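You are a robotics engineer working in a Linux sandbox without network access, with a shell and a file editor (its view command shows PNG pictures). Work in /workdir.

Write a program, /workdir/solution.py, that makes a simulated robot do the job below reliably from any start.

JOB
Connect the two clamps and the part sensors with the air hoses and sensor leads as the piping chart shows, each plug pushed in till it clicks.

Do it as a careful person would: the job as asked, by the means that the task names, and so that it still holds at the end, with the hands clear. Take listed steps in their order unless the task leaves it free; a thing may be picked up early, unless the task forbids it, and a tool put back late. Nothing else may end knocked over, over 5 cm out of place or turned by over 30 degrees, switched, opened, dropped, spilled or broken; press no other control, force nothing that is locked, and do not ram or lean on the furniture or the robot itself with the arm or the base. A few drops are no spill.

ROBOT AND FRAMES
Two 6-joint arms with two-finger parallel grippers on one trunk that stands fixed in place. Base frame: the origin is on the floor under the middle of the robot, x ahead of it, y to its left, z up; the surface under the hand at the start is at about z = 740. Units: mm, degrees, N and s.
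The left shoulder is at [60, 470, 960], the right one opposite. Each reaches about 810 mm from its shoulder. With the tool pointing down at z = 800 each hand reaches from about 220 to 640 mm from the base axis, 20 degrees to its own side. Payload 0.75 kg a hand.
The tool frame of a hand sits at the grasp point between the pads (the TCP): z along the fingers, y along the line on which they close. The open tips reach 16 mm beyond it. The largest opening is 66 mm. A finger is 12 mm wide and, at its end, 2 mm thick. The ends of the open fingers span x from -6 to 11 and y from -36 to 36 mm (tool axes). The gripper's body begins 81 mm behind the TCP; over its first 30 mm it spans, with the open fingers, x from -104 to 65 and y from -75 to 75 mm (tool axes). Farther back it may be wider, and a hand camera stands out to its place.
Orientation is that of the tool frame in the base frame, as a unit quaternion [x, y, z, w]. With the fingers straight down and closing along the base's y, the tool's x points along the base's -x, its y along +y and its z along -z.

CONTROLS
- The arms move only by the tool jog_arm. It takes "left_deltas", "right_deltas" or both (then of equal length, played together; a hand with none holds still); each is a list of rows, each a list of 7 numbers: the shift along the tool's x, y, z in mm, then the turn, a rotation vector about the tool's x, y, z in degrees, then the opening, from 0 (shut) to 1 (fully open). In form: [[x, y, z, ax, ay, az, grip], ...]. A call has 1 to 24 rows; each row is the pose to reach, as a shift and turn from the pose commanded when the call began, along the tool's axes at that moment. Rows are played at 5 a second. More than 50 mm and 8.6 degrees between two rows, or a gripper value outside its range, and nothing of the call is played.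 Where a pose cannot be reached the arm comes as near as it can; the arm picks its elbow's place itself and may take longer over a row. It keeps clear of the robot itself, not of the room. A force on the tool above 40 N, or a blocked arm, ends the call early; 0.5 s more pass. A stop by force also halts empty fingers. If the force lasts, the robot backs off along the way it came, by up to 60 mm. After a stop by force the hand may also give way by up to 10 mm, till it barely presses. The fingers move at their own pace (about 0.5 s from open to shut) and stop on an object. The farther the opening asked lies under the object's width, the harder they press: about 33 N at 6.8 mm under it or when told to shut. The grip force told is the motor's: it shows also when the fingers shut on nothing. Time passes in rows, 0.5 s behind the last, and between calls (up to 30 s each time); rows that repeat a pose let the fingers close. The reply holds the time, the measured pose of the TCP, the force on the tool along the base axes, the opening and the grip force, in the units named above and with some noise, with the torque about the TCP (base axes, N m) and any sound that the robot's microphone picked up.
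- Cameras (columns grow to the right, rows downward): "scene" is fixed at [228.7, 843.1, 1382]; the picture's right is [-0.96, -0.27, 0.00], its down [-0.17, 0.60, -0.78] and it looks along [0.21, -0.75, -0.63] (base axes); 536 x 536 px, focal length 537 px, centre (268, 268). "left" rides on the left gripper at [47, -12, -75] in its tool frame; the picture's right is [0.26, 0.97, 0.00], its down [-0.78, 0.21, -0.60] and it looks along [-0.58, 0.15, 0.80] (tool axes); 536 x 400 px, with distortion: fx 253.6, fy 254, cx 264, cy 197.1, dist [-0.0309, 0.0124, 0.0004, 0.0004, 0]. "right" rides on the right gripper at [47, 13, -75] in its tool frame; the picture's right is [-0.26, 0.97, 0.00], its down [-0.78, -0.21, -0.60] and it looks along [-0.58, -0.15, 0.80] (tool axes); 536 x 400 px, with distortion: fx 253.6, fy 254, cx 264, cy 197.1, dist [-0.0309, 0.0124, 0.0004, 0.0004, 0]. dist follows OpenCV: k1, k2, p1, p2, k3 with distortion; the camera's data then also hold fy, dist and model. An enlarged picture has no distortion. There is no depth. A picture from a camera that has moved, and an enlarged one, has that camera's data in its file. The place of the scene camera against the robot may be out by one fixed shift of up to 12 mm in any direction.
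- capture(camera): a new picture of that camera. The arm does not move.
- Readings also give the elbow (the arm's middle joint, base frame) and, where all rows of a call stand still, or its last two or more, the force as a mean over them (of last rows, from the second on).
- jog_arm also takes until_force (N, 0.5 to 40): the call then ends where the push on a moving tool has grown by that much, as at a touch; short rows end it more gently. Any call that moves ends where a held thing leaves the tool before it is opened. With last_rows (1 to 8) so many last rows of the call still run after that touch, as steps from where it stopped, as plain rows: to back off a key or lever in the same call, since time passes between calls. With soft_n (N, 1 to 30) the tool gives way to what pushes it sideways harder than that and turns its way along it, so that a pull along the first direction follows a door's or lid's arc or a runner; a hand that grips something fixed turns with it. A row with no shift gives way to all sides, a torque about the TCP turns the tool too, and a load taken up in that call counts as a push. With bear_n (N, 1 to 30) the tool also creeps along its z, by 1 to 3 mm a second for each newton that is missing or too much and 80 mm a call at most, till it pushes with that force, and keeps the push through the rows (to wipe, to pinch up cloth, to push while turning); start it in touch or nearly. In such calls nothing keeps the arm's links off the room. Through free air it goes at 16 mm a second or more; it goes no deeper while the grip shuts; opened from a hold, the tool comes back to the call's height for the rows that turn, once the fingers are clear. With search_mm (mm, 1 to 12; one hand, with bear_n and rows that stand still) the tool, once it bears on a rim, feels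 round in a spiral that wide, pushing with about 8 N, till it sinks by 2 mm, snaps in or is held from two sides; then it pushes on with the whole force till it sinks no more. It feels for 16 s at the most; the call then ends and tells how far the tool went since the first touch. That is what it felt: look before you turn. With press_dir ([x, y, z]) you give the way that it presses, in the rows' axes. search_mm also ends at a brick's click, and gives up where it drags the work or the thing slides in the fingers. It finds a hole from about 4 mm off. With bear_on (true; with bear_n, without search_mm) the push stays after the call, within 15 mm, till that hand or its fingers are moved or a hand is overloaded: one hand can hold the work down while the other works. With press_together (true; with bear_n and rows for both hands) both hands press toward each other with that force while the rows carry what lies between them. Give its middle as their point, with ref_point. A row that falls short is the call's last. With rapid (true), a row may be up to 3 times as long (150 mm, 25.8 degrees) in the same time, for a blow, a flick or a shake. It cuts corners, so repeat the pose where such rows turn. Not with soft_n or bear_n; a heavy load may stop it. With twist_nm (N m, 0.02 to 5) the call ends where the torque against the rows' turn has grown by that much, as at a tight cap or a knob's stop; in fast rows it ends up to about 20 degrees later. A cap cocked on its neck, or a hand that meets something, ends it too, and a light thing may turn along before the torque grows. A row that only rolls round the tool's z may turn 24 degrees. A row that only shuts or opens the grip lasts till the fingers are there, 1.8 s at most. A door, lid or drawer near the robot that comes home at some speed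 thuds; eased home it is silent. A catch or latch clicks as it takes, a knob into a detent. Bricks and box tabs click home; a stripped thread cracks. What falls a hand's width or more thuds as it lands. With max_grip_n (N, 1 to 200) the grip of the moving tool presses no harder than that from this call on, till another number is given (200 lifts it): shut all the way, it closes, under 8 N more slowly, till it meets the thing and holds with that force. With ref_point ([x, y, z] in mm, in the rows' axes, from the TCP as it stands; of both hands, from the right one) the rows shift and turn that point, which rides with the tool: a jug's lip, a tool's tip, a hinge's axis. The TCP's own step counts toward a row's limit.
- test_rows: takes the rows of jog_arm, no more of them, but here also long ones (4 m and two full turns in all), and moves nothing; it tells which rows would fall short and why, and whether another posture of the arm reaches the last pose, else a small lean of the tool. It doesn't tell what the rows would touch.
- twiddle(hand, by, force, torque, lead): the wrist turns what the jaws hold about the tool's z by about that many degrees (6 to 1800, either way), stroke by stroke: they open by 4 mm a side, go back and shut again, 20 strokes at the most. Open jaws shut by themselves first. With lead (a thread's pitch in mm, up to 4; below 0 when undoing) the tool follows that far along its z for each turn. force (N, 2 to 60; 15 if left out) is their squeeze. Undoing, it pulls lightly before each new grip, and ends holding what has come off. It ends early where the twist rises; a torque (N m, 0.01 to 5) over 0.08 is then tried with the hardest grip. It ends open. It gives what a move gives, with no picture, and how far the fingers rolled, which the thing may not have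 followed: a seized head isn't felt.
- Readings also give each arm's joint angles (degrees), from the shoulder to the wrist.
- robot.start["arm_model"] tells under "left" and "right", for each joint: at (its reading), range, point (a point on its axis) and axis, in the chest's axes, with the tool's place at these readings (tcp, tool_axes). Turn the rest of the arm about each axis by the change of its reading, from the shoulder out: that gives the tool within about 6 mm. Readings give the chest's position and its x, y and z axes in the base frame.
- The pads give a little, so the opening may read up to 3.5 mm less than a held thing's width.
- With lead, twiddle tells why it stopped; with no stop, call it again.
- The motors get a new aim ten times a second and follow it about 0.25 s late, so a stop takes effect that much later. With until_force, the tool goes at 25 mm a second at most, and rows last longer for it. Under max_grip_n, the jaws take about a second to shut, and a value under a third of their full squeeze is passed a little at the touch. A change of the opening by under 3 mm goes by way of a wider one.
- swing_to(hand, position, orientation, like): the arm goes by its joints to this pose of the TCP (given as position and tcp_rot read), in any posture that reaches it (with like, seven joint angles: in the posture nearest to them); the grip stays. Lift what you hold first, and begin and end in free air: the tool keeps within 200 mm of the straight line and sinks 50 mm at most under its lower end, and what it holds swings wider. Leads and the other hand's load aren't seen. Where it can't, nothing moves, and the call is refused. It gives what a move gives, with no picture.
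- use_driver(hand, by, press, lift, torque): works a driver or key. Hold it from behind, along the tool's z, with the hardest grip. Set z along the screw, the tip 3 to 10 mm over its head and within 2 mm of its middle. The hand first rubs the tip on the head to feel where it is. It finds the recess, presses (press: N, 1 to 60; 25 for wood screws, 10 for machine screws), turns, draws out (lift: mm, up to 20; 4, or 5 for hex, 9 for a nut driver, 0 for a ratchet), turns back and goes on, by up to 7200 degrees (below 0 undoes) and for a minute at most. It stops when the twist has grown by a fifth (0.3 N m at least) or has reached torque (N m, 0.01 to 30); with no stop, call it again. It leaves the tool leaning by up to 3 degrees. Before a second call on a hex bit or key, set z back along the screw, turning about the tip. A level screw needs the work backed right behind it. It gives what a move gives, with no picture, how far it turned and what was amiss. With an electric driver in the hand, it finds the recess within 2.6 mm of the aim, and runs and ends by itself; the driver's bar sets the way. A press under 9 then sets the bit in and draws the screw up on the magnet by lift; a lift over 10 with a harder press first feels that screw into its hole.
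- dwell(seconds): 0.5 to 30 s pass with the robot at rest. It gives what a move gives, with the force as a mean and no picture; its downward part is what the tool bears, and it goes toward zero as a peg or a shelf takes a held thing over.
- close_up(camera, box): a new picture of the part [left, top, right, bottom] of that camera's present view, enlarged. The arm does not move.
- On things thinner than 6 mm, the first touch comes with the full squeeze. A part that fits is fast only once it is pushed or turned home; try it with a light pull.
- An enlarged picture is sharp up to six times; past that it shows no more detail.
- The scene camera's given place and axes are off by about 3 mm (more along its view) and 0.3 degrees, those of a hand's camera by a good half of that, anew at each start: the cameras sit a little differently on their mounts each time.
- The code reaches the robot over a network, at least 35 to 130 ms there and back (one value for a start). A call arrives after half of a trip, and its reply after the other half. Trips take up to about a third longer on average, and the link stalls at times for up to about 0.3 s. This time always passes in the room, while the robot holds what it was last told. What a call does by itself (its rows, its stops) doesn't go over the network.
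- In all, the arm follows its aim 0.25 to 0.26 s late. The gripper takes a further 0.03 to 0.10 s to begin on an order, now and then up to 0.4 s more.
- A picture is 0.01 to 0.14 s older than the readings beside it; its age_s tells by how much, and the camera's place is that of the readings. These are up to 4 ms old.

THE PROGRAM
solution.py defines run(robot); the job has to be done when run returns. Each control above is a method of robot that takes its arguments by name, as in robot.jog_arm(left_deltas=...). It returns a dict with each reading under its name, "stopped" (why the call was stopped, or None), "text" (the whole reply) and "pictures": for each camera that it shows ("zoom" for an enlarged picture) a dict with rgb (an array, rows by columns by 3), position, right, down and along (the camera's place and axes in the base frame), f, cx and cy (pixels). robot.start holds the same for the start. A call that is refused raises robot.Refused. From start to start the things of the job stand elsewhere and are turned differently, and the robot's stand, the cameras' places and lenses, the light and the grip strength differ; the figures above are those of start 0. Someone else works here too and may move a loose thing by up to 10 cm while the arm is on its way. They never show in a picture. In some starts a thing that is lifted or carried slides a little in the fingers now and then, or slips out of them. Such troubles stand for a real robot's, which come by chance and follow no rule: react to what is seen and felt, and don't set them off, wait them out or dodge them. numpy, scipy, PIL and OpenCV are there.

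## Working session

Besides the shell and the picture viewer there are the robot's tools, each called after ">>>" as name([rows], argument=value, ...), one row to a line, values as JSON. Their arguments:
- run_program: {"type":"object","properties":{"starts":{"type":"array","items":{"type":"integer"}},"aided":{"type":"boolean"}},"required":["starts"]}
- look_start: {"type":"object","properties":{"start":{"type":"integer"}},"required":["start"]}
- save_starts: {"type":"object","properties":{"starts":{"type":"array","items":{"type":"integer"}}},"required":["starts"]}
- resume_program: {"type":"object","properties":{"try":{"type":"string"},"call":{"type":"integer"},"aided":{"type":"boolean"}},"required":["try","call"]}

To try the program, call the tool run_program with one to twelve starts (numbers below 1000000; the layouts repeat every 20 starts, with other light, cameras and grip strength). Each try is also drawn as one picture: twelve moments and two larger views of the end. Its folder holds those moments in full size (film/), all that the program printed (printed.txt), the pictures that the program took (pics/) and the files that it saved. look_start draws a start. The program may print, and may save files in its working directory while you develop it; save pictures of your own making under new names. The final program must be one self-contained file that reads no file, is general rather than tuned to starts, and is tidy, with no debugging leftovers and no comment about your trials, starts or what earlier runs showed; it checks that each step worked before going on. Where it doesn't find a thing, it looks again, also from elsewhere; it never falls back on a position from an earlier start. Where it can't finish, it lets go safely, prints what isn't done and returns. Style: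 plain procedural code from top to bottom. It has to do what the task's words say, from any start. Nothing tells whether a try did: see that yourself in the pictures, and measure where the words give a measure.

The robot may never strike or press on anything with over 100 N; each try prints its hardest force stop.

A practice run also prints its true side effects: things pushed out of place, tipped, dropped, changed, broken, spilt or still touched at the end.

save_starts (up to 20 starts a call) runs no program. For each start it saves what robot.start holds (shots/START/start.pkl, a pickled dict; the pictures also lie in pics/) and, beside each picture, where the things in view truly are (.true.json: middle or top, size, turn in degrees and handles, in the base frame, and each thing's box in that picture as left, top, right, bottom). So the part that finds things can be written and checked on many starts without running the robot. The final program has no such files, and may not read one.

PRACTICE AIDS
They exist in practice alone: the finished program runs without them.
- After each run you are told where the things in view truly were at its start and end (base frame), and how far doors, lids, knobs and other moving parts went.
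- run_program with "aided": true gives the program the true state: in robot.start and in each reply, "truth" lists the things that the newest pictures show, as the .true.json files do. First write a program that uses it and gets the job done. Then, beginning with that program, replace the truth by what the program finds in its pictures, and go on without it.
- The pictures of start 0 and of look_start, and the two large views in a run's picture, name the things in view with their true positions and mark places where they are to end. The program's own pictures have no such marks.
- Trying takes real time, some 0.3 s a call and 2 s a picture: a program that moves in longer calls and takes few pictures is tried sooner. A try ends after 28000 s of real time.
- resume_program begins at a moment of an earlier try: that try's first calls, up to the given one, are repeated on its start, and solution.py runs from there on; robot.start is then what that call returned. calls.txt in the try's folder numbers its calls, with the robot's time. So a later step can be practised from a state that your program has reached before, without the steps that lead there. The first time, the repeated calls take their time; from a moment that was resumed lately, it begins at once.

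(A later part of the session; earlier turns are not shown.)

```bash
cd /workdir; cat dev/src/30_view.py dev/src/40_plate.py dev/src/50_travel.py
```

```text
# ---------------------------------------------------------------- pictures

# Outlines of the fully open fingers in the left hand's picture, as slopes of the rays; the right one is mirrored.
FINGER_OUTLINES = [[(-1.2, -0.28), (-0.305, -0.335), (-0.295, -0.2), (-0.8, 0.73), (-1.0, 0.9), (-1.2, 0.9)],
                   [(0.34, -0.18), (1.2, 0.23), (1.2, 0.9), (0.45, 0.9), (0.27, -0.075)]]


def pixels(view, points):
    """Where points, given in the camera's frame, show in its picture."""
    slope = points[..., :2] / np.maximum(points[..., 2:], 5)
    square = np.minimum((slope ** 2).sum(-1, keepdims=True), 3)
    return slope * (1 + view.bend[0] * square + view.bend[1] * square ** 2) * view.focal + view.centre


def project(view, points):
    return pixels(view, apply(inverse(view.pose), points))


def rays(view, spots):
    """Directions, in the base frame, of the rays through these pixels."""
    slope = bent = (spots - view.centre) / view.focal
    for _ in range(3):
        square = (slope ** 2).sum(-1, keepdims=True)
        slope = bent / (1 + view.bend[0] * square + view.bend[1] * square ** 2)
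    return unit(np.concatenate([slope, np.ones_like(square)], -1)) @ view.pose[:3, :3].T


def sample(image, spots):
    """The image at these pixels, zero outside it."""
    flat = spots.reshape(-1, 2).astype(np.float32)
    count = len(flat)
    flat = np.pad(flat, ((0, 1024 - count % 1024), (0, 0))).reshape(-1, 1024, 2)
    values = cv2.remap(image, flat, None, cv2.INTER_LINEAR).reshape((-1,) + image.shape[2:])
    return values[:count].reshape(spots.shape[:-1] + image.shape[2:])


def fill_hull(image, view, points, value):
    """Fills the part of the image that the hull of these points covers, if they lie ahead of the camera."""
    if apply(inverse(view.pose), points)[:, 2].min() > 20:
        corners = project(view, points).clip(-2000, 2000).round().astype(np.int32)
        cv2.fillConvexPoly(image, cv2.convexHull(corners), value)


def blur(image, sigma):
    return cv2.GaussianBlur(image, (0, 0), sigma)


def camera_pose(arm, q, mount, errors):
    return forward(arm, q + joint_error(arm, q, errors)) @ mount @ untwist(errors[10:])


def take_view(cell, arm, box=None):
    """A picture from the arm's camera, whole or enlarged, with the camera's pose and the part free of fingers."""
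    if box is None:
        picture = take_reply(cell, {**cell.reply, **cell.robot.capture(camera=arm.name)})["pictures"][arm.name]
    else:
        picture = take_reply(cell, {**cell.reply, **cell.robot.close_up(camera=arm.name, box=box)})["pictures"]["zoom"]
    axes = Rotation.from_matrix(np.array([picture["right"], picture["down"], picture["along"]]).T).as_matrix()
    view = SimpleNamespace(
        arm=arm, q=arm.q, mount=inverse(forward(arm, arm.q)) @ pose(axes, picture["position"]),
        rgb=picture["rgb"].astype(np.float32), focal=np.array([picture["f"], picture.get("fy", picture["f"])]),
        centre=np.array([picture["cx"], picture["cy"]]) - 0.5, bend=picture.get("dist", np.zeros(2)))
    view.pose = camera_pose(arm, view.q, view.mount, arm.errors)
    view.free = np.zeros(view.rgb.shape[:2], np.float32)
    view.free[4:-4, 4:-4] = 1
    for outline in FINGER_OUTLINES if arm.width > FULL_OPENING - 5 else []:
        corners = pixels(view, 100 * np.c_[np.array(outline) * [SIDES[arm.name], 1], np.ones(len(outline))])
        cv2.fillPoly(view.free, [corners.round().astype(np.int32)], 0)
    return view


def looking_at(arm, point, rotation, distance):
    """The tool pose from which the camera has the point in the middle of its picture."""
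    side = SIDES[arm.name]
    camera, along = np.array([47, -12.6 * side, -75]), np.array([-0.576, 0.152 * side, 0.803])
    return pose(rotation, point - rotation @ (camera + distance * along))


def edge_rates(view, points, normals):
    """How points in the camera's frame move along normals in the picture, per twist of the points."""
    depth = np.maximum(points[:, 2], 5)
    rate = np.c_[normals, -(normals * points[:, :2]).sum(1) / depth] * (view.focal[0] / depth)[:, None]
    return np.c_[np.cross(points, rate), rate]


def edge_normals(view, points, tangents):
    spots = pixels(view, points)
    along = unit(pixels(view, points + 0.5 * tangents) - spots)
    return spots, np.c_[-along[:, 1], along[:, 0]]


def best_peaks(strength, offsets, reach, least, enough):
    """In each row, the offset of the strong peak nearest to the middle, and whether there is one."""
    before, middle, after = strength[:, :-2], strength[:, 1:-1], strength[:, 2:]
    worth = np.minimum(middle, enough) + 0.05 * middle
    worth = worth * ((middle >= before) & (middle > after) & (middle > least)) * np.exp(-0.5 * (offsets[1:-1] / reach) ** 2)
    at = np.arange(len(strength)), worth.argmax(1)
    fraction = 0.5 * (before[at] - after[at]) / (before[at] - 2 * middle[at] + after[at] - 1e-9)
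    return offsets[1:-1][at[1]] + np.clip(fraction, -1, 1), worth[at] > 0


def robust_step(rates, misses, weights, reach, prior, drift):
    """The step that best explains the misses, heeding less those that do not agree, and the misses' information."""
    step = np.zeros(len(prior))
    for scale in reach / np.array([2, 3, 4, 5]):
        trust = weights / (1 + ((misses - rates @ step) / scale) ** 2) ** 2 / max(scale, 1) ** 2
        information = rates.T @ (rates * trust[:, None])
        step = np.linalg.solve(information + prior, rates.T @ (trust * misses) - prior @ drift)
    return step, information


# ---------------------------------------------------------------- the plate, and the arms' errors against it

CHANNEL = {"yellow": 0, "blue": 1, "black": 2}
ERROR_SPREAD = np.r_[np.radians([3] * 6 + [1.5] * 4 + [0.25] * 3), [1.5] * 3]


def plate_edges():
    """Points on the rims of the labels and holes, the rims' directions there, and the channel that shows them."""
    points, outward, channels = [], [], []
    for name, (x, y) in SOCKETS.items():
        colour = SOCKET_COLOUR[name]
        middle, half = np.array([x - 18.1, y, LABEL_TOP]), 10.8 if len(name) == 1 else 16.9
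        for sign in (-1, 1):
            points += [middle + (6 * sign, half * share, 0) for share in np.linspace(-0.85, 0.85, 7)]
            points += [middle + (6 * share, half * sign, 0) for share in np.linspace(-0.7, 0.7, 4)]
            outward += [sign * X] * 7 + [sign * Y] * 4
        ring = turn(np.arange(12)[:, None] * np.pi / 6 * Z) @ X
        points += list((x, y, SOCKET_TOP) + ring * (5.18 if colour == "yellow" else 4.32))
        outward += list(ring)
        channels += [CHANNEL[colour]] * 22 + [CHANNEL["black"]] * 12
    return np.array(points), np.cross(Z, outward), np.array(channels)


PLATE_EDGES = plate_edges()


def contrast(view):
    """Yellowness, blueness and darkness, each against the brightness round about."""
    red, green, blue = cv2.split(blur(view.rgb * view.arm.gains.astype(np.float32), 0.7))
    bright = np.maximum(np.maximum(red, green), blue)
    return np.dstack([np.minimum(red, green) - blue, blue - red, -bright]) / (blur(bright, 12) + 25)[..., None]


def track_plate(view, maps, camera, reaches, spread):
    """Fits the camera's pose in the plate's frame to the rims; gives it, its information and the rims that fit."""
    points, tangents, channels = PLATE_EDGES
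    first = placed = inverse(camera)
    prior = np.diag(np.repeat(spread, 3) ** -2.0)
    for reach in reaches:
        seen = apply(placed, points)
        spots, normals = edge_normals(view, seen, tangents @ placed[:3, :3].T)
        offsets = np.arange(-reach - 2, reach + 3)
        profiles = sample(maps, spots[:, None] + offsets[:, None] * normals[:, None])[np.arange(len(seen)), :, channels]
        misses, found = best_peaks(profiles[:, :-2] - profiles[:, 2:], offsets[1:-1], reach, 0.1, 0.35)
        found &= (seen[:, 2] > 20) & (sample(view.free, spots) > 0.9)
        rates = edge_rates(view, seen, normals)
        step, information = robust_step(rates, misses, found, reach, prior, twist(placed @ inverse(first)))
        placed = untwist(step) @ placed
    return inverse(placed), information, int((found & (np.abs(misses - rates @ step) < 0.8)).sum())


def slide_plate(view, maps, camera, span):
    """The camera turned so that the plate's rims lie best on the picture, searched over so many pixels."""
    points, tangents, channels = PLATE_EDGES
    placed = inverse(camera)
    spots, normals = edge_normals(view, apply(placed, points), tangents @ placed[:3, :3].T)
    shifts = np.mgrid[-span:span + 1:2, -span:span + 1:2].reshape(2, -1).T
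    moved, soft, each = spots[:, None] + shifts, blur(maps, 1.5), np.arange(len(spots))
    rise = (sample(soft, moved - 2.5 * normals[:, None]) - sample(soft, moved + 2.5 * normals[:, None]))[each, :, channels]
    shift = shifts[(np.clip(rise, -0.3, 0.3) * sample(view.free, moved)).sum(0).argmax()]
    middle = np.average(spots, 0, sample(view.free, spots) + 1e-9)
    before, after = rays(view, np.array([middle, middle + shift])) @ view.pose[:3, :3]
    return camera @ pose(turn(np.cross(after, before)), np.zeros(3))


def search_plate(view, maps):
    """The likeliest poses of the camera in the plate's frame, from one picture with a poorly known pose."""
    marks = [(x - 18, y, CHANNEL[SOCKET_COLOUR[name]]) for name, (x, y) in SOCKETS.items()]
    marks += [(x, y, CHANNEL["black"]) for x, y in SOCKETS.values()] + [(45, 150, 1), (45, -150, 1)]
    marks = np.array(marks)
    spots = np.clip(blur(maps, 1.5) - blur(maps, 5), -0.25, 0.25) * cv2.erode(view.free, np.ones((7, 7)))[..., None]
    x, y = np.meshgrid(np.arange(270, 811, 3.0), np.arange(-660, 661, 3.0), indexing="ij")
    ground = np.dstack([x, y, np.full_like(x, TABLE + 47)])
    rows, columns = len(x) - 80, len(x[0]) - 200
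    found = []
    for tilt in np.radians(np.mgrid[-6:7:3, -6:7:3, :1].reshape(3, -1).T):
        camera = pose(turn(tilt) @ view.pose[:3, :3], view.pose[:3, 3])
        flat = sample(spots, pixels(view, apply(inverse(camera), ground)))
        for yaw in np.radians(np.arange(-20, 21, 2)):
            cells = (marks[:, :2] @ turn(yaw * Z)[:2, :2].T / 3).round().astype(int).clip([-40, -100], [40, 100]) + (40, 100)
            score = sum(flat[i:i + rows, j:j + columns, channel] for (i, j), channel in zip(cells, marks[:, 2]))
            i, j = np.unravel_index(score.argmax(), score.shape)
            found.append((score[i, j], inverse(pose(turn(yaw * Z), ground[i + 40, j + 100] - 47 * Z)) @ camera))
    return [camera for _, camera in sorted(found, key=lambda item: -item[0])[:10]]


def plate_pose(place):
    return pose(turn(place[3] * Z), place[:3])


def calibrate(cell):
    """Fits the plate's place and the errors of both arms to all the sightings of the plate."""
    arms = list(cell.arms.values())
    groups = [[np.array(column) for column in zip(*cell.sightings[arm.name])] for arm in arms]
    spread = np.r_[300, 300, 1.5, 1, ERROR_SPREAD, ERROR_SPREAD]
    usual = np.r_[540, 0, TABLE, np.zeros(33)]

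    def misses(guess):
        parts = []
        for arm, errors, group in zip(arms, guess[4:].reshape(2, 16), groups):
            if group:
                q, mount, seen, weight = group
                miss = twist(inverse(plate_pose(guess[:4]) @ seen) @ camera_pose(arm, q, mount, errors))
                parts.append((weight @ miss[..., None])[..., 0])
        return np.vstack(parts)

    guess = np.r_[cell.place, arms[0].errors, arms[1].errors]
    for scale in (1000, 10, 4, 4):
        miss = misses(guess)
        rates = np.array([(misses(guess + step) - miss).ravel() * 1e4 for step in np.diag(spread) * 1e-4])
        trust = np.repeat(1 / (1 + (length(miss) / scale) ** 2), 6)
        guess = guess - spread * np.linalg.solve((rates * trust) @ rates.T + np.eye(36),
                                                 (rates * trust) @ miss.ravel() + (guess - usual) / spread)
    cell.place, cell.plate = guess[:4], plate_pose(guess[:4])
    arms[0].errors, arms[1].errors = guess[4:].reshape(2, 16)
    take_reply(cell, cell.reply)


def sight_plate(cell, view):
    """Looks for the plate in a picture. Where it shows, learns from it and sets the picture's pose by it."""
    arm, maps = view.arm, contrast(view)
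    if not cell.sightings[arm.name]:
        guesses, reaches, spread = search_plate(view, maps), (8, 5, 3, 2, 2), (0.06, 20)
    elif not arm.calibrated:
        guesses = [slide_plate(view, maps, inverse(cell.plate) @ view.pose, 30)]
        reaches, spread = (8, 5, 3, 2, 2), (0.04, 12)
    else:
        guesses, reaches, spread = [inverse(cell.plate) @ view.pose], (9, 5, 3, 2, 2), (0.01, 3)
    fits = [track_plate(view, maps, guess, reaches, spread) for guess in guesses]
    camera, information, view.rims = max(fits, key=lambda fit: fit[2])
    if view.rims < (40 if arm.calibrated else 110):
        return False
    doubt = np.linalg.inv(information + 1e-6 * np.eye(6)) + np.diag(np.repeat([0.0025, 0.7], 3) ** 2)
    if not any(cell.sightings.values()):
        plate = view.pose @ inverse(camera)
        cell.place = np.r_[plate[:2, 3], TABLE, np.arctan2(plate[1, 0], plate[0, 0])]
    cell.sightings[arm.name].append((view.q, view.mount, camera, np.linalg.cholesky(np.linalg.inv(doubt)).T))
    calibrate(cell)
    view.pose = cell.plate @ camera
    return True


def balance_colours(cell, view):
    """Sets the camera's colour gains so that the table in front of the plate gets its usual colour."""
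    ground = np.mgrid[-260:-90:4, -450:450:4, :1].reshape(3, -1).T
    spots = project(view, apply(cell.plate, ground))
    colours = sample(view.rgb, spots)[sample(view.free, spots) > 0.9]
    if len(colours) > 300:
        gains = np.array([1.0, 0.95, 0.76]) / np.median(colours / (colours.sum(1, keepdims=True) + 1), 0)
        view.arm.gains = gains / gains[1]


def socket_point(cell, name):
    return apply(cell.plate, np.r_[SOCKETS[name], SOCKET_TOP])


# ---------------------------------------------------------------- keeping clear, and looking about

HIGH = 1000.0
FINGERTIP = [(-2, 0, 16), (8, 0, 16), (-2, 2, 16), (8, 2, 16)]
FINGER = [(x, y, z) for z, low, high, thick in ((0, -6, 11, 6), (-18, -15, 16, 12), (-36, -24, 21, 18), (-55, -33, 27, 24))
          for x in (low, high) for y in (0, thick)]
BODY = ([(x, y, z) for x in (-33, 27) for y in (0, 19, 38, 57, 75) for z in (-81, -112)]
        + [(x, y, z) for x, z in ((65, -72), (65, -92), (45, -60), (-104, -96), (-85, -90), (-60, -90), (-104, -125))
           for y in (0, 24)] + [(x, 35, z) for x in (-35, 35) for z in (-150, -200)])


def hand_points(opening):
    """Points on the outside of the hand, the eight on the fingertips first."""
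    half = np.vstack([np.array(FINGERTIP + FINGER) + opening / 2 * Y, BODY])
    return np.stack([half, half * [1, -1, 1]], 1).reshape(-1, 3)


def box_gap(points, boxes):
    x, y, z = (points[..., axis, None] for axis in range(3))
    x0, x1, y0, y1, top = np.array(boxes, float).T
    return np.maximum(np.maximum(np.maximum(x0 - x, x - x1), np.maximum(y0 - y, y - y1)), z - top).min(-1)


def free_space(cell, points):
    """Distance from points to the stand, the plate's blocks, the chart and the plugs that are in."""
    boxes = [(x0, x1, *sorted((side * y0, side * y1)), top) for x0, x1, y0, y1, top in BLOCKS for side in (1, -1)]
    for name, (x, y) in SOCKETS.items():
        boxes.append((x - 10, x + 10, y - 10, y + 10, 125 if name in cell.seated else SOCKET_TOP))
    return np.minimum(box_gap(apply(inverse(cell.plate), points), boxes), box_gap(points, [STAND]))


def clearance(cell, tools, opening):
    """How near the hand comes to fixed things at these poses. The fingertips may brush the table."""
    points = np.einsum("...ij,pj->...pi", tools[..., :3, :3], hand_points(opening)) + tools[..., None, :3, 3]
    height = points[..., 2] - cell.place[2]
    height[..., :24] += 10
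    return np.minimum(free_space(cell, points), height).min(-1)


def raised(arm, q, height):
    """The posture with the tool straight above where it is at q, at that height if it is not higher."""
    tool = forward(arm, q)
    for rise in np.linspace(0, max(0.0, height - tool[2, 3]), 5)[1:]:
        higher, room = backward(arm, shifted(tool, rise * Z), np.sign(q[4]))
        if room < 0 or np.abs(higher - q).max() > 0.7:
            higher = polish(arm, q, shifted(tool, rise * Z), 3, 5)
        q = higher
    return q


def travel(cell, arm, goal):
    """Takes the empty hand to a posture: up, across above the lines, and down."""
    for height in HIGH + np.array([-10, 30, 70, 110]):
        up, over = raised(arm, arm.true_q, height), raised(arm, goal, height)
        tools = forward(arm, joint_path(arm, up, over, 20))
        if (hand_points(arm.opening) @ tools[:, 2, :3].T + tools[:, 2, 3]).min() > HIGH - 45:
            break
    drive(cell, arm, [up, over, goal])


def park(cell, arm):
    """Puts the hand out of the way, high up at its own side."""
    place = np.array([300, SIDES[arm.name] * 500, 1110])
    if length(arm.tool[:3, 3] - place) > 40:
        travel(cell, arm, backward(arm, pose(attitude(0, 0), place), 1)[0])


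def make_way(cell, arm):
    cell.last = arm
    for other in cell.arms.values():
        if other is not arm:
            park(cell, other)


def joint_travel(begin, end):
    """A measure of the effort of going from one posture to another, in radians."""
    return np.abs(end - begin).max(-1) + 0.3 * np.abs(end - begin).sum(-1) + 0.7 * (begin[..., 4] * end[..., 4] < 0)


def sight_lines(arm, tools, points):
    """For each tool pose and each point: the way from the camera to it, and how well it would show (0 to 1)."""
    cameras = tools @ arm.mount
    ways = points - cameras[:, None, :3, 3]
    seen = ways @ cameras[:, :3, :3]
    u, v = SIDES[arm.name] * seen[..., 0] / np.maximum(seen[..., 2], 1), seen[..., 1] / np.maximum(seen[..., 2], 1)
    free = (v < np.maximum(-0.36, -0.23 + 0.47 * (u - 0.34)) * (u > -0.28) - 0.36 * (u <= -0.28)) | (
        (u > -0.26 - 0.54 * np.maximum(v + 0.2, 0)) & (u < 0.24 + 0.18 * np.maximum(v, 0)))
    free &= (np.abs(u) < 0.98) & (np.abs(v) < 0.73)
    return unit(ways), free * np.minimum(1, 340 / length(ways)) ** 2


def viewpoints(cell, arm, points, leans):
    """Postures high over the points that the arm can take, with their sight lines."""
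    middle = points.mean(0)[:2] + cell.random.uniform(-30, 30, 2)
    places = np.mgrid[-240:181:60, -320:321:80, :1].reshape(3, -1).T + (*middle, HIGH)
    turns = np.array([attitude(heading, lean) for heading in range(-150, 151, 30) for lean in leans])
    tools = pose(turns[:, None], places[places[:, 0] > 200]).reshape(-1, 4, 4)
    q, room = backward(arm, tools, 1)
    usable = (room > 10) & (q[:, 4] > 0.35)
    return q[usable], *sight_lines(arm, tools[usable], points)


def view_from(cell, arm, q):
    make_way(cell, arm)
    arm.opening = FULL_OPENING
    travel(cell, arm, q)
    return take_view(cell, arm)


def survey(cell, points, count, views):
    """Adds pictures from above to the views, chosen so that each of the points shows well from two places."""
    choices = [(arm, *viewpoints(cell, arm, points, (-38, -20, 0))) for arm in cell.arms.values()]
    for _ in range(count):
        offers = []
        for arm, q, ways, shows in choices:
            worth, cover = shows ** 2, np.zeros(len(points))
            for view in views:
                sights = points - view.pose[:3, 3]
                seen = sample(view.free, project(view, points)) * np.minimum(1, 340 / length(sights)) ** 4
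                worth = worth * (1 - seen * np.maximum(0, 1 - length(np.cross(ways, unit(sights))) / 0.3))
                cover += seen
            worth = (worth * 0.5 ** cover).mean(1) / (0.5 ** cover).mean() - 0.025 * joint_travel(arm.true_q, q)
            if len(q):
                offers.append((worth.max() - 0.08 * (arm is not cell.last), arm, q[worth.argmax()]))
        if offers:
            views.append(view_from(cell, *max(offers, key=lambda offer: offer[0])[1:]))
            sight_plate(cell, views[-1])


def learn_arm(cell, arm):
    """Finds the plate with this arm's camera and learns the arm's errors from views of it in varied postures."""
    labels = np.array([(x - 10, y, LABEL_TOP) for x, y in SOCKETS.values()])
    tried = []
    for _ in range(10):
        q, _, shows = viewpoints(cell, arm, apply(cell.plate, labels), (-38, -15, 10))
        worth = np.minimum(shows.mean(1) / (0.45 if cell.sightings[arm.name] else 1), 1)
        for earlier in tried:
            worth = worth * np.minimum(1, 0.1 + length(q - earlier) / 1.8)
        tried.append(q[(worth - 0.03 * joint_travel(arm.true_q, q)).argmax()])
        view = view_from(cell, arm, tried[-1])
        if sight_plate(cell, view):
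            balance_colours(cell, view)
        if len(cell.sightings[arm.name]) == 5:
            break
    if len(cell.sightings[arm.name]) < 3:
        raise Trouble(f"the {arm.name} camera sees too little of the plate")
    arm.calibrated = True


def close_view(cell, arm, point, size):
    """An enlarged picture of so many mm round a point."""
    seen = apply(inverse(arm.tool @ arm.mount), point)
    half = float(np.clip(arm.focal * size / 2 / seen[2], 45, 200))
    u, v = np.clip(arm.focal * seen[:2] / seen[2] + arm.centre, half, (536 - half, 400 - half))
    return take_view(cell, arm, [float(u - half), float(v - half), float(u + half), float(v + half)])
```

```bash
cd /workdir; cat dev/src/55_shapes.py dev/src/60_plugs.py
```

```text
# ---------------------------------------------------------------- plugs and sockets seen from near by

STEM = {"yellow": 10.0, "blue": 14.0, "black": 14.0}
NUT_END, BODY_END, BOOT_END = 10.0, 28.0, 36.0  # behind the plug's shoulder


def solid_edges(sides, rings, roll=0.0):
    """Edges of a round or six-sided part with these rings (height, radius), the top one first.

    A row holds a point on an edge, the edge's direction, the normals of its two faces, and 1 if it is sharp.
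    """
    spokes = turn((roll + np.arange(sides + 1) * 2 * np.pi / sides)[:, None] * Z) @ X
    corners = np.array([spokes * radius + height * Z for height, radius in rings])
    flanks = unit(np.cross(np.diff(corners, axis=0)[:, 1:], np.diff(corners[1:], axis=1)))
    faces = [[Z] * sides, *flanks, [-Z] * sides]
    rows = []
    for ring, side in np.ndindex(len(rings), sides):
        edges = [(corners[ring, side + 1], faces[ring][side], 1)]
        if ring + 1 < len(rings):
            edges.append((corners[ring + 1, side], faces[ring + 1][side - 1], sides == 6))
        for end, face, sharp in edges:
            way = end - corners[ring, side]
            count = int(length(way) / (1.4 if sides == 6 else 0.7) + 0.3)
            rows += [np.r_[corners[ring, side] + way * (k + 0.5) / count, unit(way), faces[ring + 1][side], face, sharp]
                     for k in range(count)]
    return np.array(rows)


def plug_edges(colour):
    """A plug's edges. Its frame has the origin at the shoulder and z towards the tip."""
    stem, (round_radius, radius) = STEM[colour], (4.9, 8.82) if colour == "yellow" else (4.0, 9.0)
    tip = solid_edges(40, [(stem, round_radius - 1.15), (stem - 1.2, round_radius), (0, round_radius)])
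    grip = solid_edges(6, [(0, radius - 0.95), (-0.85, radius), (0.85 - NUT_END, radius), (-NUT_END, radius - 0.95),
                           (-0.85 - NUT_END, radius), (0.85 - BODY_END, radius), (-BODY_END, radius - 0.95)])
    boot = solid_edges(40, [(-BODY_END, 5.05), (-BOOT_END, 3.65)])
    return np.vstack([tip[tip[:, 2] > 2.5], grip, boot[boot[:, 2] < -BODY_END - 1.5]])


def socket_edges(name):
    """The edges of a socket's collar, hole and label, about the middle of its mouth."""
    lead = SOCKET_COLOUR[name] == "yellow"
    radius, half = 10.42 if lead else 10.5, 11 if len(name) == 1 else 17
    collar = solid_edges(48 if lead else 6, [(0, radius - 0.95), (-1, radius), (-7, radius)], np.radians(15))
    marks = [(spoke * (5.4 if lead else 4.4), np.cross(Z, spoke)) for spoke in turn(np.arange(32)[:, None] * np.pi / 16 * Z) @ X]
    for sign in (-1, 1):
        marks += [((6 * sign - 18, half * share, -6.9), Y) for share in np.linspace(-0.92, 0.92, 20)]
        marks += [((6 * share - 18, half * sign, -6.9), X) for share in np.linspace(-0.85, 0.85, 14)]
    return np.vstack([collar, [np.r_[point, way, Z, Z, 1] for point, way in marks]])


PLUG_EDGES = {colour: plug_edges(colour) for colour in STEM}


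def facing(edges, placed):
    """Those edges of a part, placed so in the camera's frame, that face the camera."""
    ways = inverse(placed)[:3, 3] - edges[:, :3]
    one, other = (ways * edges[:, 6:9]).sum(1) > 0, (ways * edges[:, 9:12]).sum(1) > 0
    return edges[np.where(edges[:, 12] > 0, one | other, one ^ other)]


def edge_spots(view, edges, placed):
    return edge_normals(view, apply(placed, edges[:, :3]), edges[:, 3:6] @ placed[:3, :3].T)


def track_part(view, image, edges, placed, spread, reaches=(8, 6, 4, 3, 2, 2)):
    """Fits a part's pose in the camera's frame to the picture's edges; gives it and the share of edges that fit."""
    first, prior = placed, np.diag(np.array(spread) ** -2.0)
    for reach in reaches:
        shown = facing(edges, placed)
        spots, normals = edge_spots(view, shown, placed)
        offsets = np.arange(-reach - 2, reach + 3)
        profiles = sample(image, spots[:, None] + offsets[:, None] * normals[:, None])
        strength = length(profiles[:, 2:] - profiles[:, :-2]) / (profiles.mean((1, 2))[:, None] + 30)
        misses, found = best_peaks(strength, offsets[1:-1], reach, 0.07, 0.3)
        free = sample(view.free, spots) > 0.9
        pulls = edge_rates(view, apply(placed, shown[:, :3]), normals)[:, 3:] @ placed[:3, :3]
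        rates = np.c_[np.cross(shown[:, :3], pulls), pulls]
        step, _ = robust_step(rates, misses, 0.3 * found * free, reach, prior, twist(inverse(first) @ placed))
        placed = placed @ untwist(step)
    fitting = found & free & (np.abs(misses - rates @ step) < 0.7)
    return placed, fitting.sum() / max(free.sum(), 0.6 * len(free))


def find_part(view, edges, guesses, span, spread, tries=6):
    """Seeks a part within so many mm of any of the guessed poses. Gives the fits (pose, share), the best first."""
    image, soft = blur(view.rgb, 0.7), blur(view.rgb, 2.0)
    slopes = [cv2.Sobel(soft, -1, *order, scale=0.5) / (soft.mean(2, keepdims=True) + 30) for order in ((1, 0), (0, 1))]
    tensor = np.dstack([(a * b).sum(2) * view.free for a, b in ((slopes[0],) * 2, slopes, (slopes[1],) * 2)])
    starts = []
    for placed in inverse(view.pose) @ guesses:
        shown = facing(edges, placed)
        spots, normals = edge_spots(view, shown[::len(shown) // 100 + 1], placed)
        scale = view.focal[0] / max(placed[2, 3], 50)
        count = int(span * scale / 3)
        shifts = 3 * np.mgrid[-count:count + 1, -count:count + 1].reshape(2, -1).T
        values = sample(tensor, spots[:, None] + shifts)
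        across_edge = (values * (normals[:, [0, 0, 1]] * normals[:, [0, 1, 1]] * [1, 2, 1])[:, None]).sum(2).clip(0)
        along_edge = (values[..., 0] + values[..., 2] - across_edge).clip(0)
        score = np.clip(np.sqrt(across_edge) - 2 * np.sqrt(along_edge), 0, 0.3).mean(0)
        for _ in range(2):
            at = score.argmax()
            starts.append((score[at], shifted(placed, np.r_[shifts[at] / scale, 0])))
            score = score * (length(shifts - shifts[at]) > 7)
    fits = [track_part(view, image, edges, start, spread) for _, start in sorted(starts, key=lambda s: -s[0])[:tries]]
    return [(view.pose @ placed, share) for placed, share in sorted(fits, key=lambda fit: -fit[1])]


def plug_frame(point, axis):
    upper, _ = across(axis)
    return pose(np.stack([upper, np.cross(axis, upper), axis], -1), point)


def swung(frame, axes, angles):
    """A plug's pose turned about the middle of its body: by each combination of the angles about these axes."""
    middle = apply(frame, -GRIP_BACK * Z)
    turns = np.eye(3)
    for axis, degrees in zip(axes, angles):
        turns = (turn(np.radians(degrees)[:, None] * axis)[:, None] @ turns).reshape(-1, 3, 3)
    return pose(turns, middle - turns @ middle) @ frame


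def see_held(view, held):
    """Measures anew how the plug sits in the fingers; tells whether it shows there."""
    arm, edges, spread = view.arm, PLUG_EDGES[held.colour], (0.15, 0.15, 0.2, 3, 3, 3)
    frame = arm.tool @ held.frame
    placed, share = track_part(view, blur(view.rgb, 0.7), edges, inverse(view.pose) @ frame, spread, (4, 3, 2, 2))
    fits = [(view.pose @ placed, share)]
    if share < max(0.9 * held.share, 0.5) or length(fits[0][0][:3, 3] - frame[:3, 3]) > 0.8:
        guesses = swung(frame, (frame[:3, 2], arm.tool[:3, 1]), ((-20, 0, 20), np.arange(-32, 33, 8)))
        fits += find_part(view, edges, guesses, 7, spread, 8)
    frame, held.share = max(fits, key=lambda fit: fit[1])
    if held.share > 0.3:
        held.frame = inverse(arm.tool) @ frame
    return held.share > 0.3


def see_socket(cell, view, name, guess, span, held):
    """Where the socket's mouth is, going by the arm's readings, or None if it does not show."""
    frame = view.arm.tool @ held.frame
    edges = PLUG_EDGES[held.colour][:, :3]
    for part in (edges[edges[:, 2] > 0], edges[edges[:, 2] <= 0]):
        fill_hull(view.free, view, apply(frame, part * (1.15, 1.15, 1.04)), 0)
    guesses = pose(cell.plate[:3, :3], guess + np.array([[-0.5], [0], [0.5]]) * span * unit(guess - view.pose[:3, 3]))
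    found, view.share = find_part(view, socket_edges(name), guesses, span, (0.008, 0.008, 0.008, 3, 3, 3))[0]
    return found[:3, 3] if view.share > 0.35 else None

# ---------------------------------------------------------------- finding plugs and following their lines

BRASS, STEEL = 3, 4
PARTS = {"yellow": [0, STEEL, 2], "blue": [1, BRASS, STEEL], "black": [2, BRASS, STEEL]}  # body, nut, stem
LINE_LENGTH = {"yellow": 315.0, "blue": 305.0, "black": 305.0}
# Tests for a plug: places along it, places to the side, height towards the camera, part, whether it shows, weight.
PLUG_TESTS = [
    ((-13, -19, -25), (-5, 0, 5), 6, 0, True, 1.0), ((-14, -24), (-13, 13), 0, 0, False, 0.6),
    ((-7, -3), (-5, 0, 5), 6, 1, True, 0.6), ((-5,), (-13, 13), 0, 1, False, 0.15),
    ((4.5, 8), (0,), 3, 2, True, 0.4), ((-6, -3), (-4, 4), 6, 0, False, 0.5),
    ((-34, -40, -46), (0,), 1, 0, True, 0.5), ((-42,), (-9, 9), 0, 0, False, 0.3),
]
STAGES = (9, 15, 21)
BENDS = np.array([(size * np.cos(angle), size * np.sin(angle)) for size, count in ((0, 1), (0.12, 6), (0.28, 8), (0.55, 10))
                  for angle in np.arange(count) * 2 * np.pi / count])


def ramp(values, low, high):
    return np.clip((values - low) / (high - low), 0, 1)


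def disc(radius):
    return cv2.getStructuringElement(cv2.MORPH_ELLIPSE, (2 * radius + 1,) * 2)


def materials(view):
    """How much each pixel looks yellow, blue, black, like brass and like steel."""
    if not hasattr(view, "materials"):
        red, _, blue = cv2.split(blur(view.rgb * view.arm.gains.astype(np.float32), 0.6))
        bright, cool = np.maximum(red, blue), (blue - red) / (blue + red + 20)
        table = max(median(bright[(np.abs(cool + 0.13) < 0.06) & (view.free > 0) & (bright > 80)]), 100)
        black = ramp(bright / table, 0.68, 0.42) * ramp(np.abs(cool), 0.4, 0.22)
        view.materials = np.dstack([
            ramp(cool, -0.22, -0.42) * ramp(bright / table, 0.45, 0.7), ramp(cool, 0.12, 0.3), black,
            ramp(cool, -0.18, -0.3), ramp(cool, -0.11, -0.04) * ramp(cool, 0.3, 0.2) * (1 - black)])
    return view.materials


def plug_likeness(view, colour, middles, axes):
    """How much the picture looks like a plug with its body's middle and its axis there, and how well it would show."""
    image = np.dstack([materials(view)[..., PARTS[colour]], view.free])
    ways = view.pose[:3, 3] - middles
    sides = np.cross(axes, unit(ways))
    frames = np.stack([axes, unit(sides), np.cross(unit(sides), axes)], -2)
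    likeness, shown = 1.0, np.minimum(1, length(sides) / 0.7) * np.minimum(1, 380 / length(ways))
    for along, beside, out, part, present, weight in PLUG_TESTS:
        places = np.array([(a + GRIP_BACK, b, out) for a in along for b in beside])
        values = sample(image, project(view, middles[..., None, :] + places @ frames)).mean(-2)
        share = values[..., part] if present else 1 - values[..., part]
        likeness = likeness * (0.08 + 0.92 * (share * values[..., 3] + 0.5 * (1 - values[..., 3]))) ** weight
        shown = shown * values[..., 3] ** (3 * weight)
    return likeness, shown


def plug_score(cell, views, colour, middles, axes):
    """How well such plugs agree with all the views. It takes more views to believe in one that is off the table."""
    likeness, shown = np.moveaxis([plug_likeness(view, colour, middles, axes) for view in views], 1, 0)
    lowest = np.minimum(middles[..., 2] + (GRIP_BACK + 8) * axes[..., 2] - 5, middles[..., 2] - 8) - cell.place[2]
    gap = np.minimum(lowest, free_space(cell, middles) - 8)
    prior = np.interp(gap, (-13, -1), (0.3, 1)) * np.interp(axes[..., 2], (-1, 0, 1), (0.85, 1, 0.7))
    return (likeness * shown).sum(0) / (shown.sum(0) + np.interp(lowest, (3, 14), (0.15, 0.7))) * prior


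def plug_seeds(view, colour):
    """Rays through the blobs that could be bodies of plugs."""
    body, nut = (materials(view)[..., part] for part in PARTS[colour][:2])
    blobs = (blur(body, 4) - blur(body, 10)) * cv2.dilate(blur(nut * (1 - body), 1.5), disc(16)) * view.free
    rows, columns = np.nonzero((blobs == cv2.dilate(blobs, disc(4))) & (blobs > 0.07))
    best = np.argsort(-blobs[rows, columns])[:40]
    return rays(view, np.c_[columns, rows][best].astype(float))


def distinct(points, scores, distance):
    """Indices of the best-scoring points that lie so far from all better ones."""
    kept = []
    for index in np.argsort(-scores):
        if all(length(points[index] - points[other]) > distance for other in kept):
            kept.append(index)
    return kept


def new_plug(colour, point, axis, score, socket=None):
    """A plug: point is its shoulder, and the axis runs towards its tip."""
    return SimpleNamespace(colour=colour, point=point, axis=axis, score=score, socket=socket, mate=None, sure=False)


def own_sights(views, colour, middle, axis, others):
    """The sight lines along which a plug shows there that is none of the others."""
    sights = []
    for view in views:
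        likeness, shown = plug_likeness(view, colour, middle, axis)
        sight = unit(middle - view.pose[:3, 3])
        apart = [length(np.cross(other.point - GRIP_BACK * other.axis - middle, sight)) for other in others]
        if likeness > 0.2 and shown > 0.25 and min(apart, default=99) > 12:
            sights.append(sight)
    return np.array(sights)


def find_plugs(cell, views, colour):
    """The loose plugs of a colour that the views show; those that show from two places are sure."""
    headings, tilts = np.radians(np.mgrid[0:360:15, 0:61:30].reshape(2, -1))
    ways = np.c_[np.cos(headings) * np.cos(tilts), np.sin(headings) * np.cos(tilts), -np.sin(tilts)]
    heights = cell.place[2] + np.array([8, 16, 24, 32, 43, 55, 68, 82, 100, 125])
    seeds = []
    for view in views:
        for ray in plug_seeds(view, colour):
            middles = view.pose[:3, 3] + ray * ((heights - view.pose[2, 3]) / min(ray[2], -0.2))[:, None]
            likeness, shown = plug_likeness(view, colour, middles[1] + 0 * ways, ways)
            tried = np.argsort(-likeness * shown)[:8]
            if likeness[tried[0]] > 0.1:
                options = np.concatenate(np.broadcast_arrays(middles[:, None], ways[tried]), -1).reshape(-1, 6)
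                scores = plug_score(cell, views, colour, options[:, :3], options[:, 3:])
                seeds.append(np.r_[options[scores.argmax()], scores.max()])
    if not seeds:
        return []
    seeds = np.array(seeds)
    best = seeds[distinct(seeds[:, :3], seeds[:, 6], 5)[:24], :6]
    noise = np.random.default_rng(0).normal(size=(8, 120, 6)) * [3, 3, 5, 0.2, 0.2, 0.3]
    noise[:, 0] = 0
    for shake, size in zip(noise, (1, 1, 0.7, 0.7, 0.5, 0.4, 0.3, 0.2)):
        options = best[:, None] + size * shake
        options[..., 3:] = unit(options[..., 3:])
        scores = plug_score(cell, views, colour, options[..., :3], options[..., 3:])
        best = np.take_along_axis(options, np.argsort(-scores)[:, :5, None], 1).mean(1)
    scores, plugs = scores.max(1), []
    for index in np.argsort(-scores)[:(scores > 0.25).sum()]:
        middle, axis = best[index, :3], unit(best[index, 3:])
        sights = own_sights(views, colour, middle, axis, plugs)
        if len(sights):
            plugs.append(new_plug(colour, middle + GRIP_BACK * axis, axis, scores[index]))
            plugs[-1].sure = length(np.cross(sights[:, None], sights)).max() > 0.2
    return plugs


def line_maps(cell, view, colour):
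    """For each pixel: how much it speaks for a line of that colour (-1 to 1), and whether it is free.

    The want of a line counts for less where a block may hide it.
    """
    own = materials(view)[..., PARTS[colour][0]]
    broad = cv2.morphologyEx(own, cv2.MORPH_OPEN, disc(9))
    thin = blur(cv2.dilate(own - broad, disc(1)), 1.3)
    least = 0.6 * np.delete(materials(view)[..., :3], PARTS[colour][0], 2).max(2) - 1
    for x0, x1, y0, y1, top in BLOCKS[1:-1]:
        for side in (1, -1):
            corners = np.array([(x, side * y, z) for x in (x0, x1) for y in (y0, y1) for z in (7, top)])
            fill_hull(least, view, apply(cell.plate, corners), -0.4)
    return np.dstack([np.maximum(2 * thin - 1 + broad, least) * view.free, view.free])


def trace(cell, views, maps, plug):
    """Follows a line from a plug in steps of a thirtieth of its length.

    Gives, for some counts of steps, the places and directions at which it may have arrived and their scores.
    """
    step, stages = LINE_LENGTH[plug.colour] / 30, {}
    points, ways, scores = (plug.point - BOOT_END * plug.axis)[None], -plug.axis[None], np.zeros(1)
    for count in range(1, max(STAGES) + 1):
        ways = unit(ways[:, None] + BENDS @ np.stack(across(ways), 1)).reshape(-1, 3)
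        points = np.repeat(points, len(BENDS), 0) + step * ways
        both = np.array([points, points - step / 2 * ways])
        votes, seen = sum(sample(image, project(view, both)).mean(0) for view, image in zip(views, maps)).T
        scores = (scores[:, None] - 1.1 * length(BENDS) ** 1.5).ravel() + votes / np.maximum(seen, 1.6)
        height = points[:, 2] - cell.place[2]
        scores -= 0.3 * np.maximum(0, -height) + 0.01 * np.maximum(0, height - 150)
        order = np.argsort(-scores)
        _, first = np.unique((points[order] // 4) @ [1e6, 1e3, 1], return_index=True)
        kept = order[np.sort(first)[:400]]
        points, ways, scores = stages[count] = points[kept], ways[kept], scores[kept]
    return stages


def join(one, other):
    """How well the best line between two traced plugs shows, less twice its shortfall against their own courses."""
    worths = []
    for count in STAGES:
        (points, ways, scores), (far_points, far_ways, far_scores) = one.trace[count], other.trace[30 - count]
        gaps, kinks = cdist(points, far_points, "sqeuclidean"), cdist(ways, -far_ways, "sqeuclidean")
        score = (scores[:, None] + far_scores - gaps / 15 ** 2 - 2 * kinks).max()
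        worths.append(score - 2 * (scores[0] + far_scores[0] - score))
    return max(worths)


def half_plugged(cell, colour):
    """The sockets that hold a line of this colour whose other end is loose."""
    return [one for _, own, *pair in CHART for one, other in (pair, pair[::-1])
            if own == colour and one in cell.seated and other not in cell.seated]


def find_lines(cell, views, colour):
    """The loose plugs of a colour, each with the plug at its line's other end as its mate, where that shows."""
    loose = find_plugs(cell, views, colour)[:10]
    ends = loose + [new_plug(colour, socket_point(cell, name), -Z, 1.0, name) for name in half_plugged(cell, colour)]
    maps = [line_maps(cell, view, colour) for view in views]
    for end in ends:
        end.trace = trace(cell, views, maps, end)
        end.middle, _, end.course = (column[0] for column in end.trace[15])
    lines = [(join(one, other), one, other) for k, one in enumerate(ends) for other in ends[:k]
             if length(one.point - other.point) < LINE_LENGTH[colour] + 2 * BOOT_END + 15]
    for worth, one, other in sorted(lines, key=lambda line: -line[0] - 20 * line[1].score * line[2].score):
        if worth > 11 and one.mate is None and other.mate is None:
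            one.mate, other.mate = other, one
    return loose, ends[len(loose):]


def see_plug(view, plug):
    """The exact pose of a plug in a picture from near by, or None."""
    ray, level = unit(plug.point - view.pose[:3, 3]), unit(np.cross(plug.axis, plug.point - view.pose[:3, 3]))
    for span, swings, tilts, depths in ((12, (-8, 0, 8), (0,), [0]), (18, (-18, -9, 0, 9, 18), (-20, 0, 20), [0]),
                                        (18, (-12, 0, 12), (-25, 0, 25), [-22, 22])):
        guesses = np.vstack([swung(plug_frame(plug.point + depth * ray, plug.axis), (plug.axis, ray, level),
                                   ((0, 20, 40), swings, tilts)) for depth in depths])
        offers = []
        for frame, share in find_part(view, PLUG_EDGES[plug.colour], guesses, span, (0.2, 0.2, 0.2, 5, 5, 5), 8):
            likeness, _ = plug_likeness(view, plug.colour, apply(frame, -GRIP_BACK * Z), frame[:3, 2])
            aside = length(np.cross(frame[:3, 3] - plug.point, ray))
            if share > 0.38 and likeness > 0.2:
                offers.append((share * likeness ** 0.3 * np.exp(-(aside / 25) ** 2), frame))
        if offers:
            return max(offers, key=lambda offer: offer[0])[1]
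    return None


def room_beside(view, frame, sideways):
    """How far from a plug's axis the next line or plug begins, on the nearer side."""
    offsets = np.arange(11.0, 23)
    along = apply(frame, np.arange(-26, -7, 3)[:, None] * Z) - 3 * Z
    places = along[:, None] + (np.array([[1], [-1]]) * offsets)[:, None, :, None] * sideways
    spots = project(view, places)
    clutter = (sample(materials(view)[..., :4].max(2) * view.free, spots)).mean(1).max(0)
    return offsets[clutter > 0.4].min(initial=23)
```

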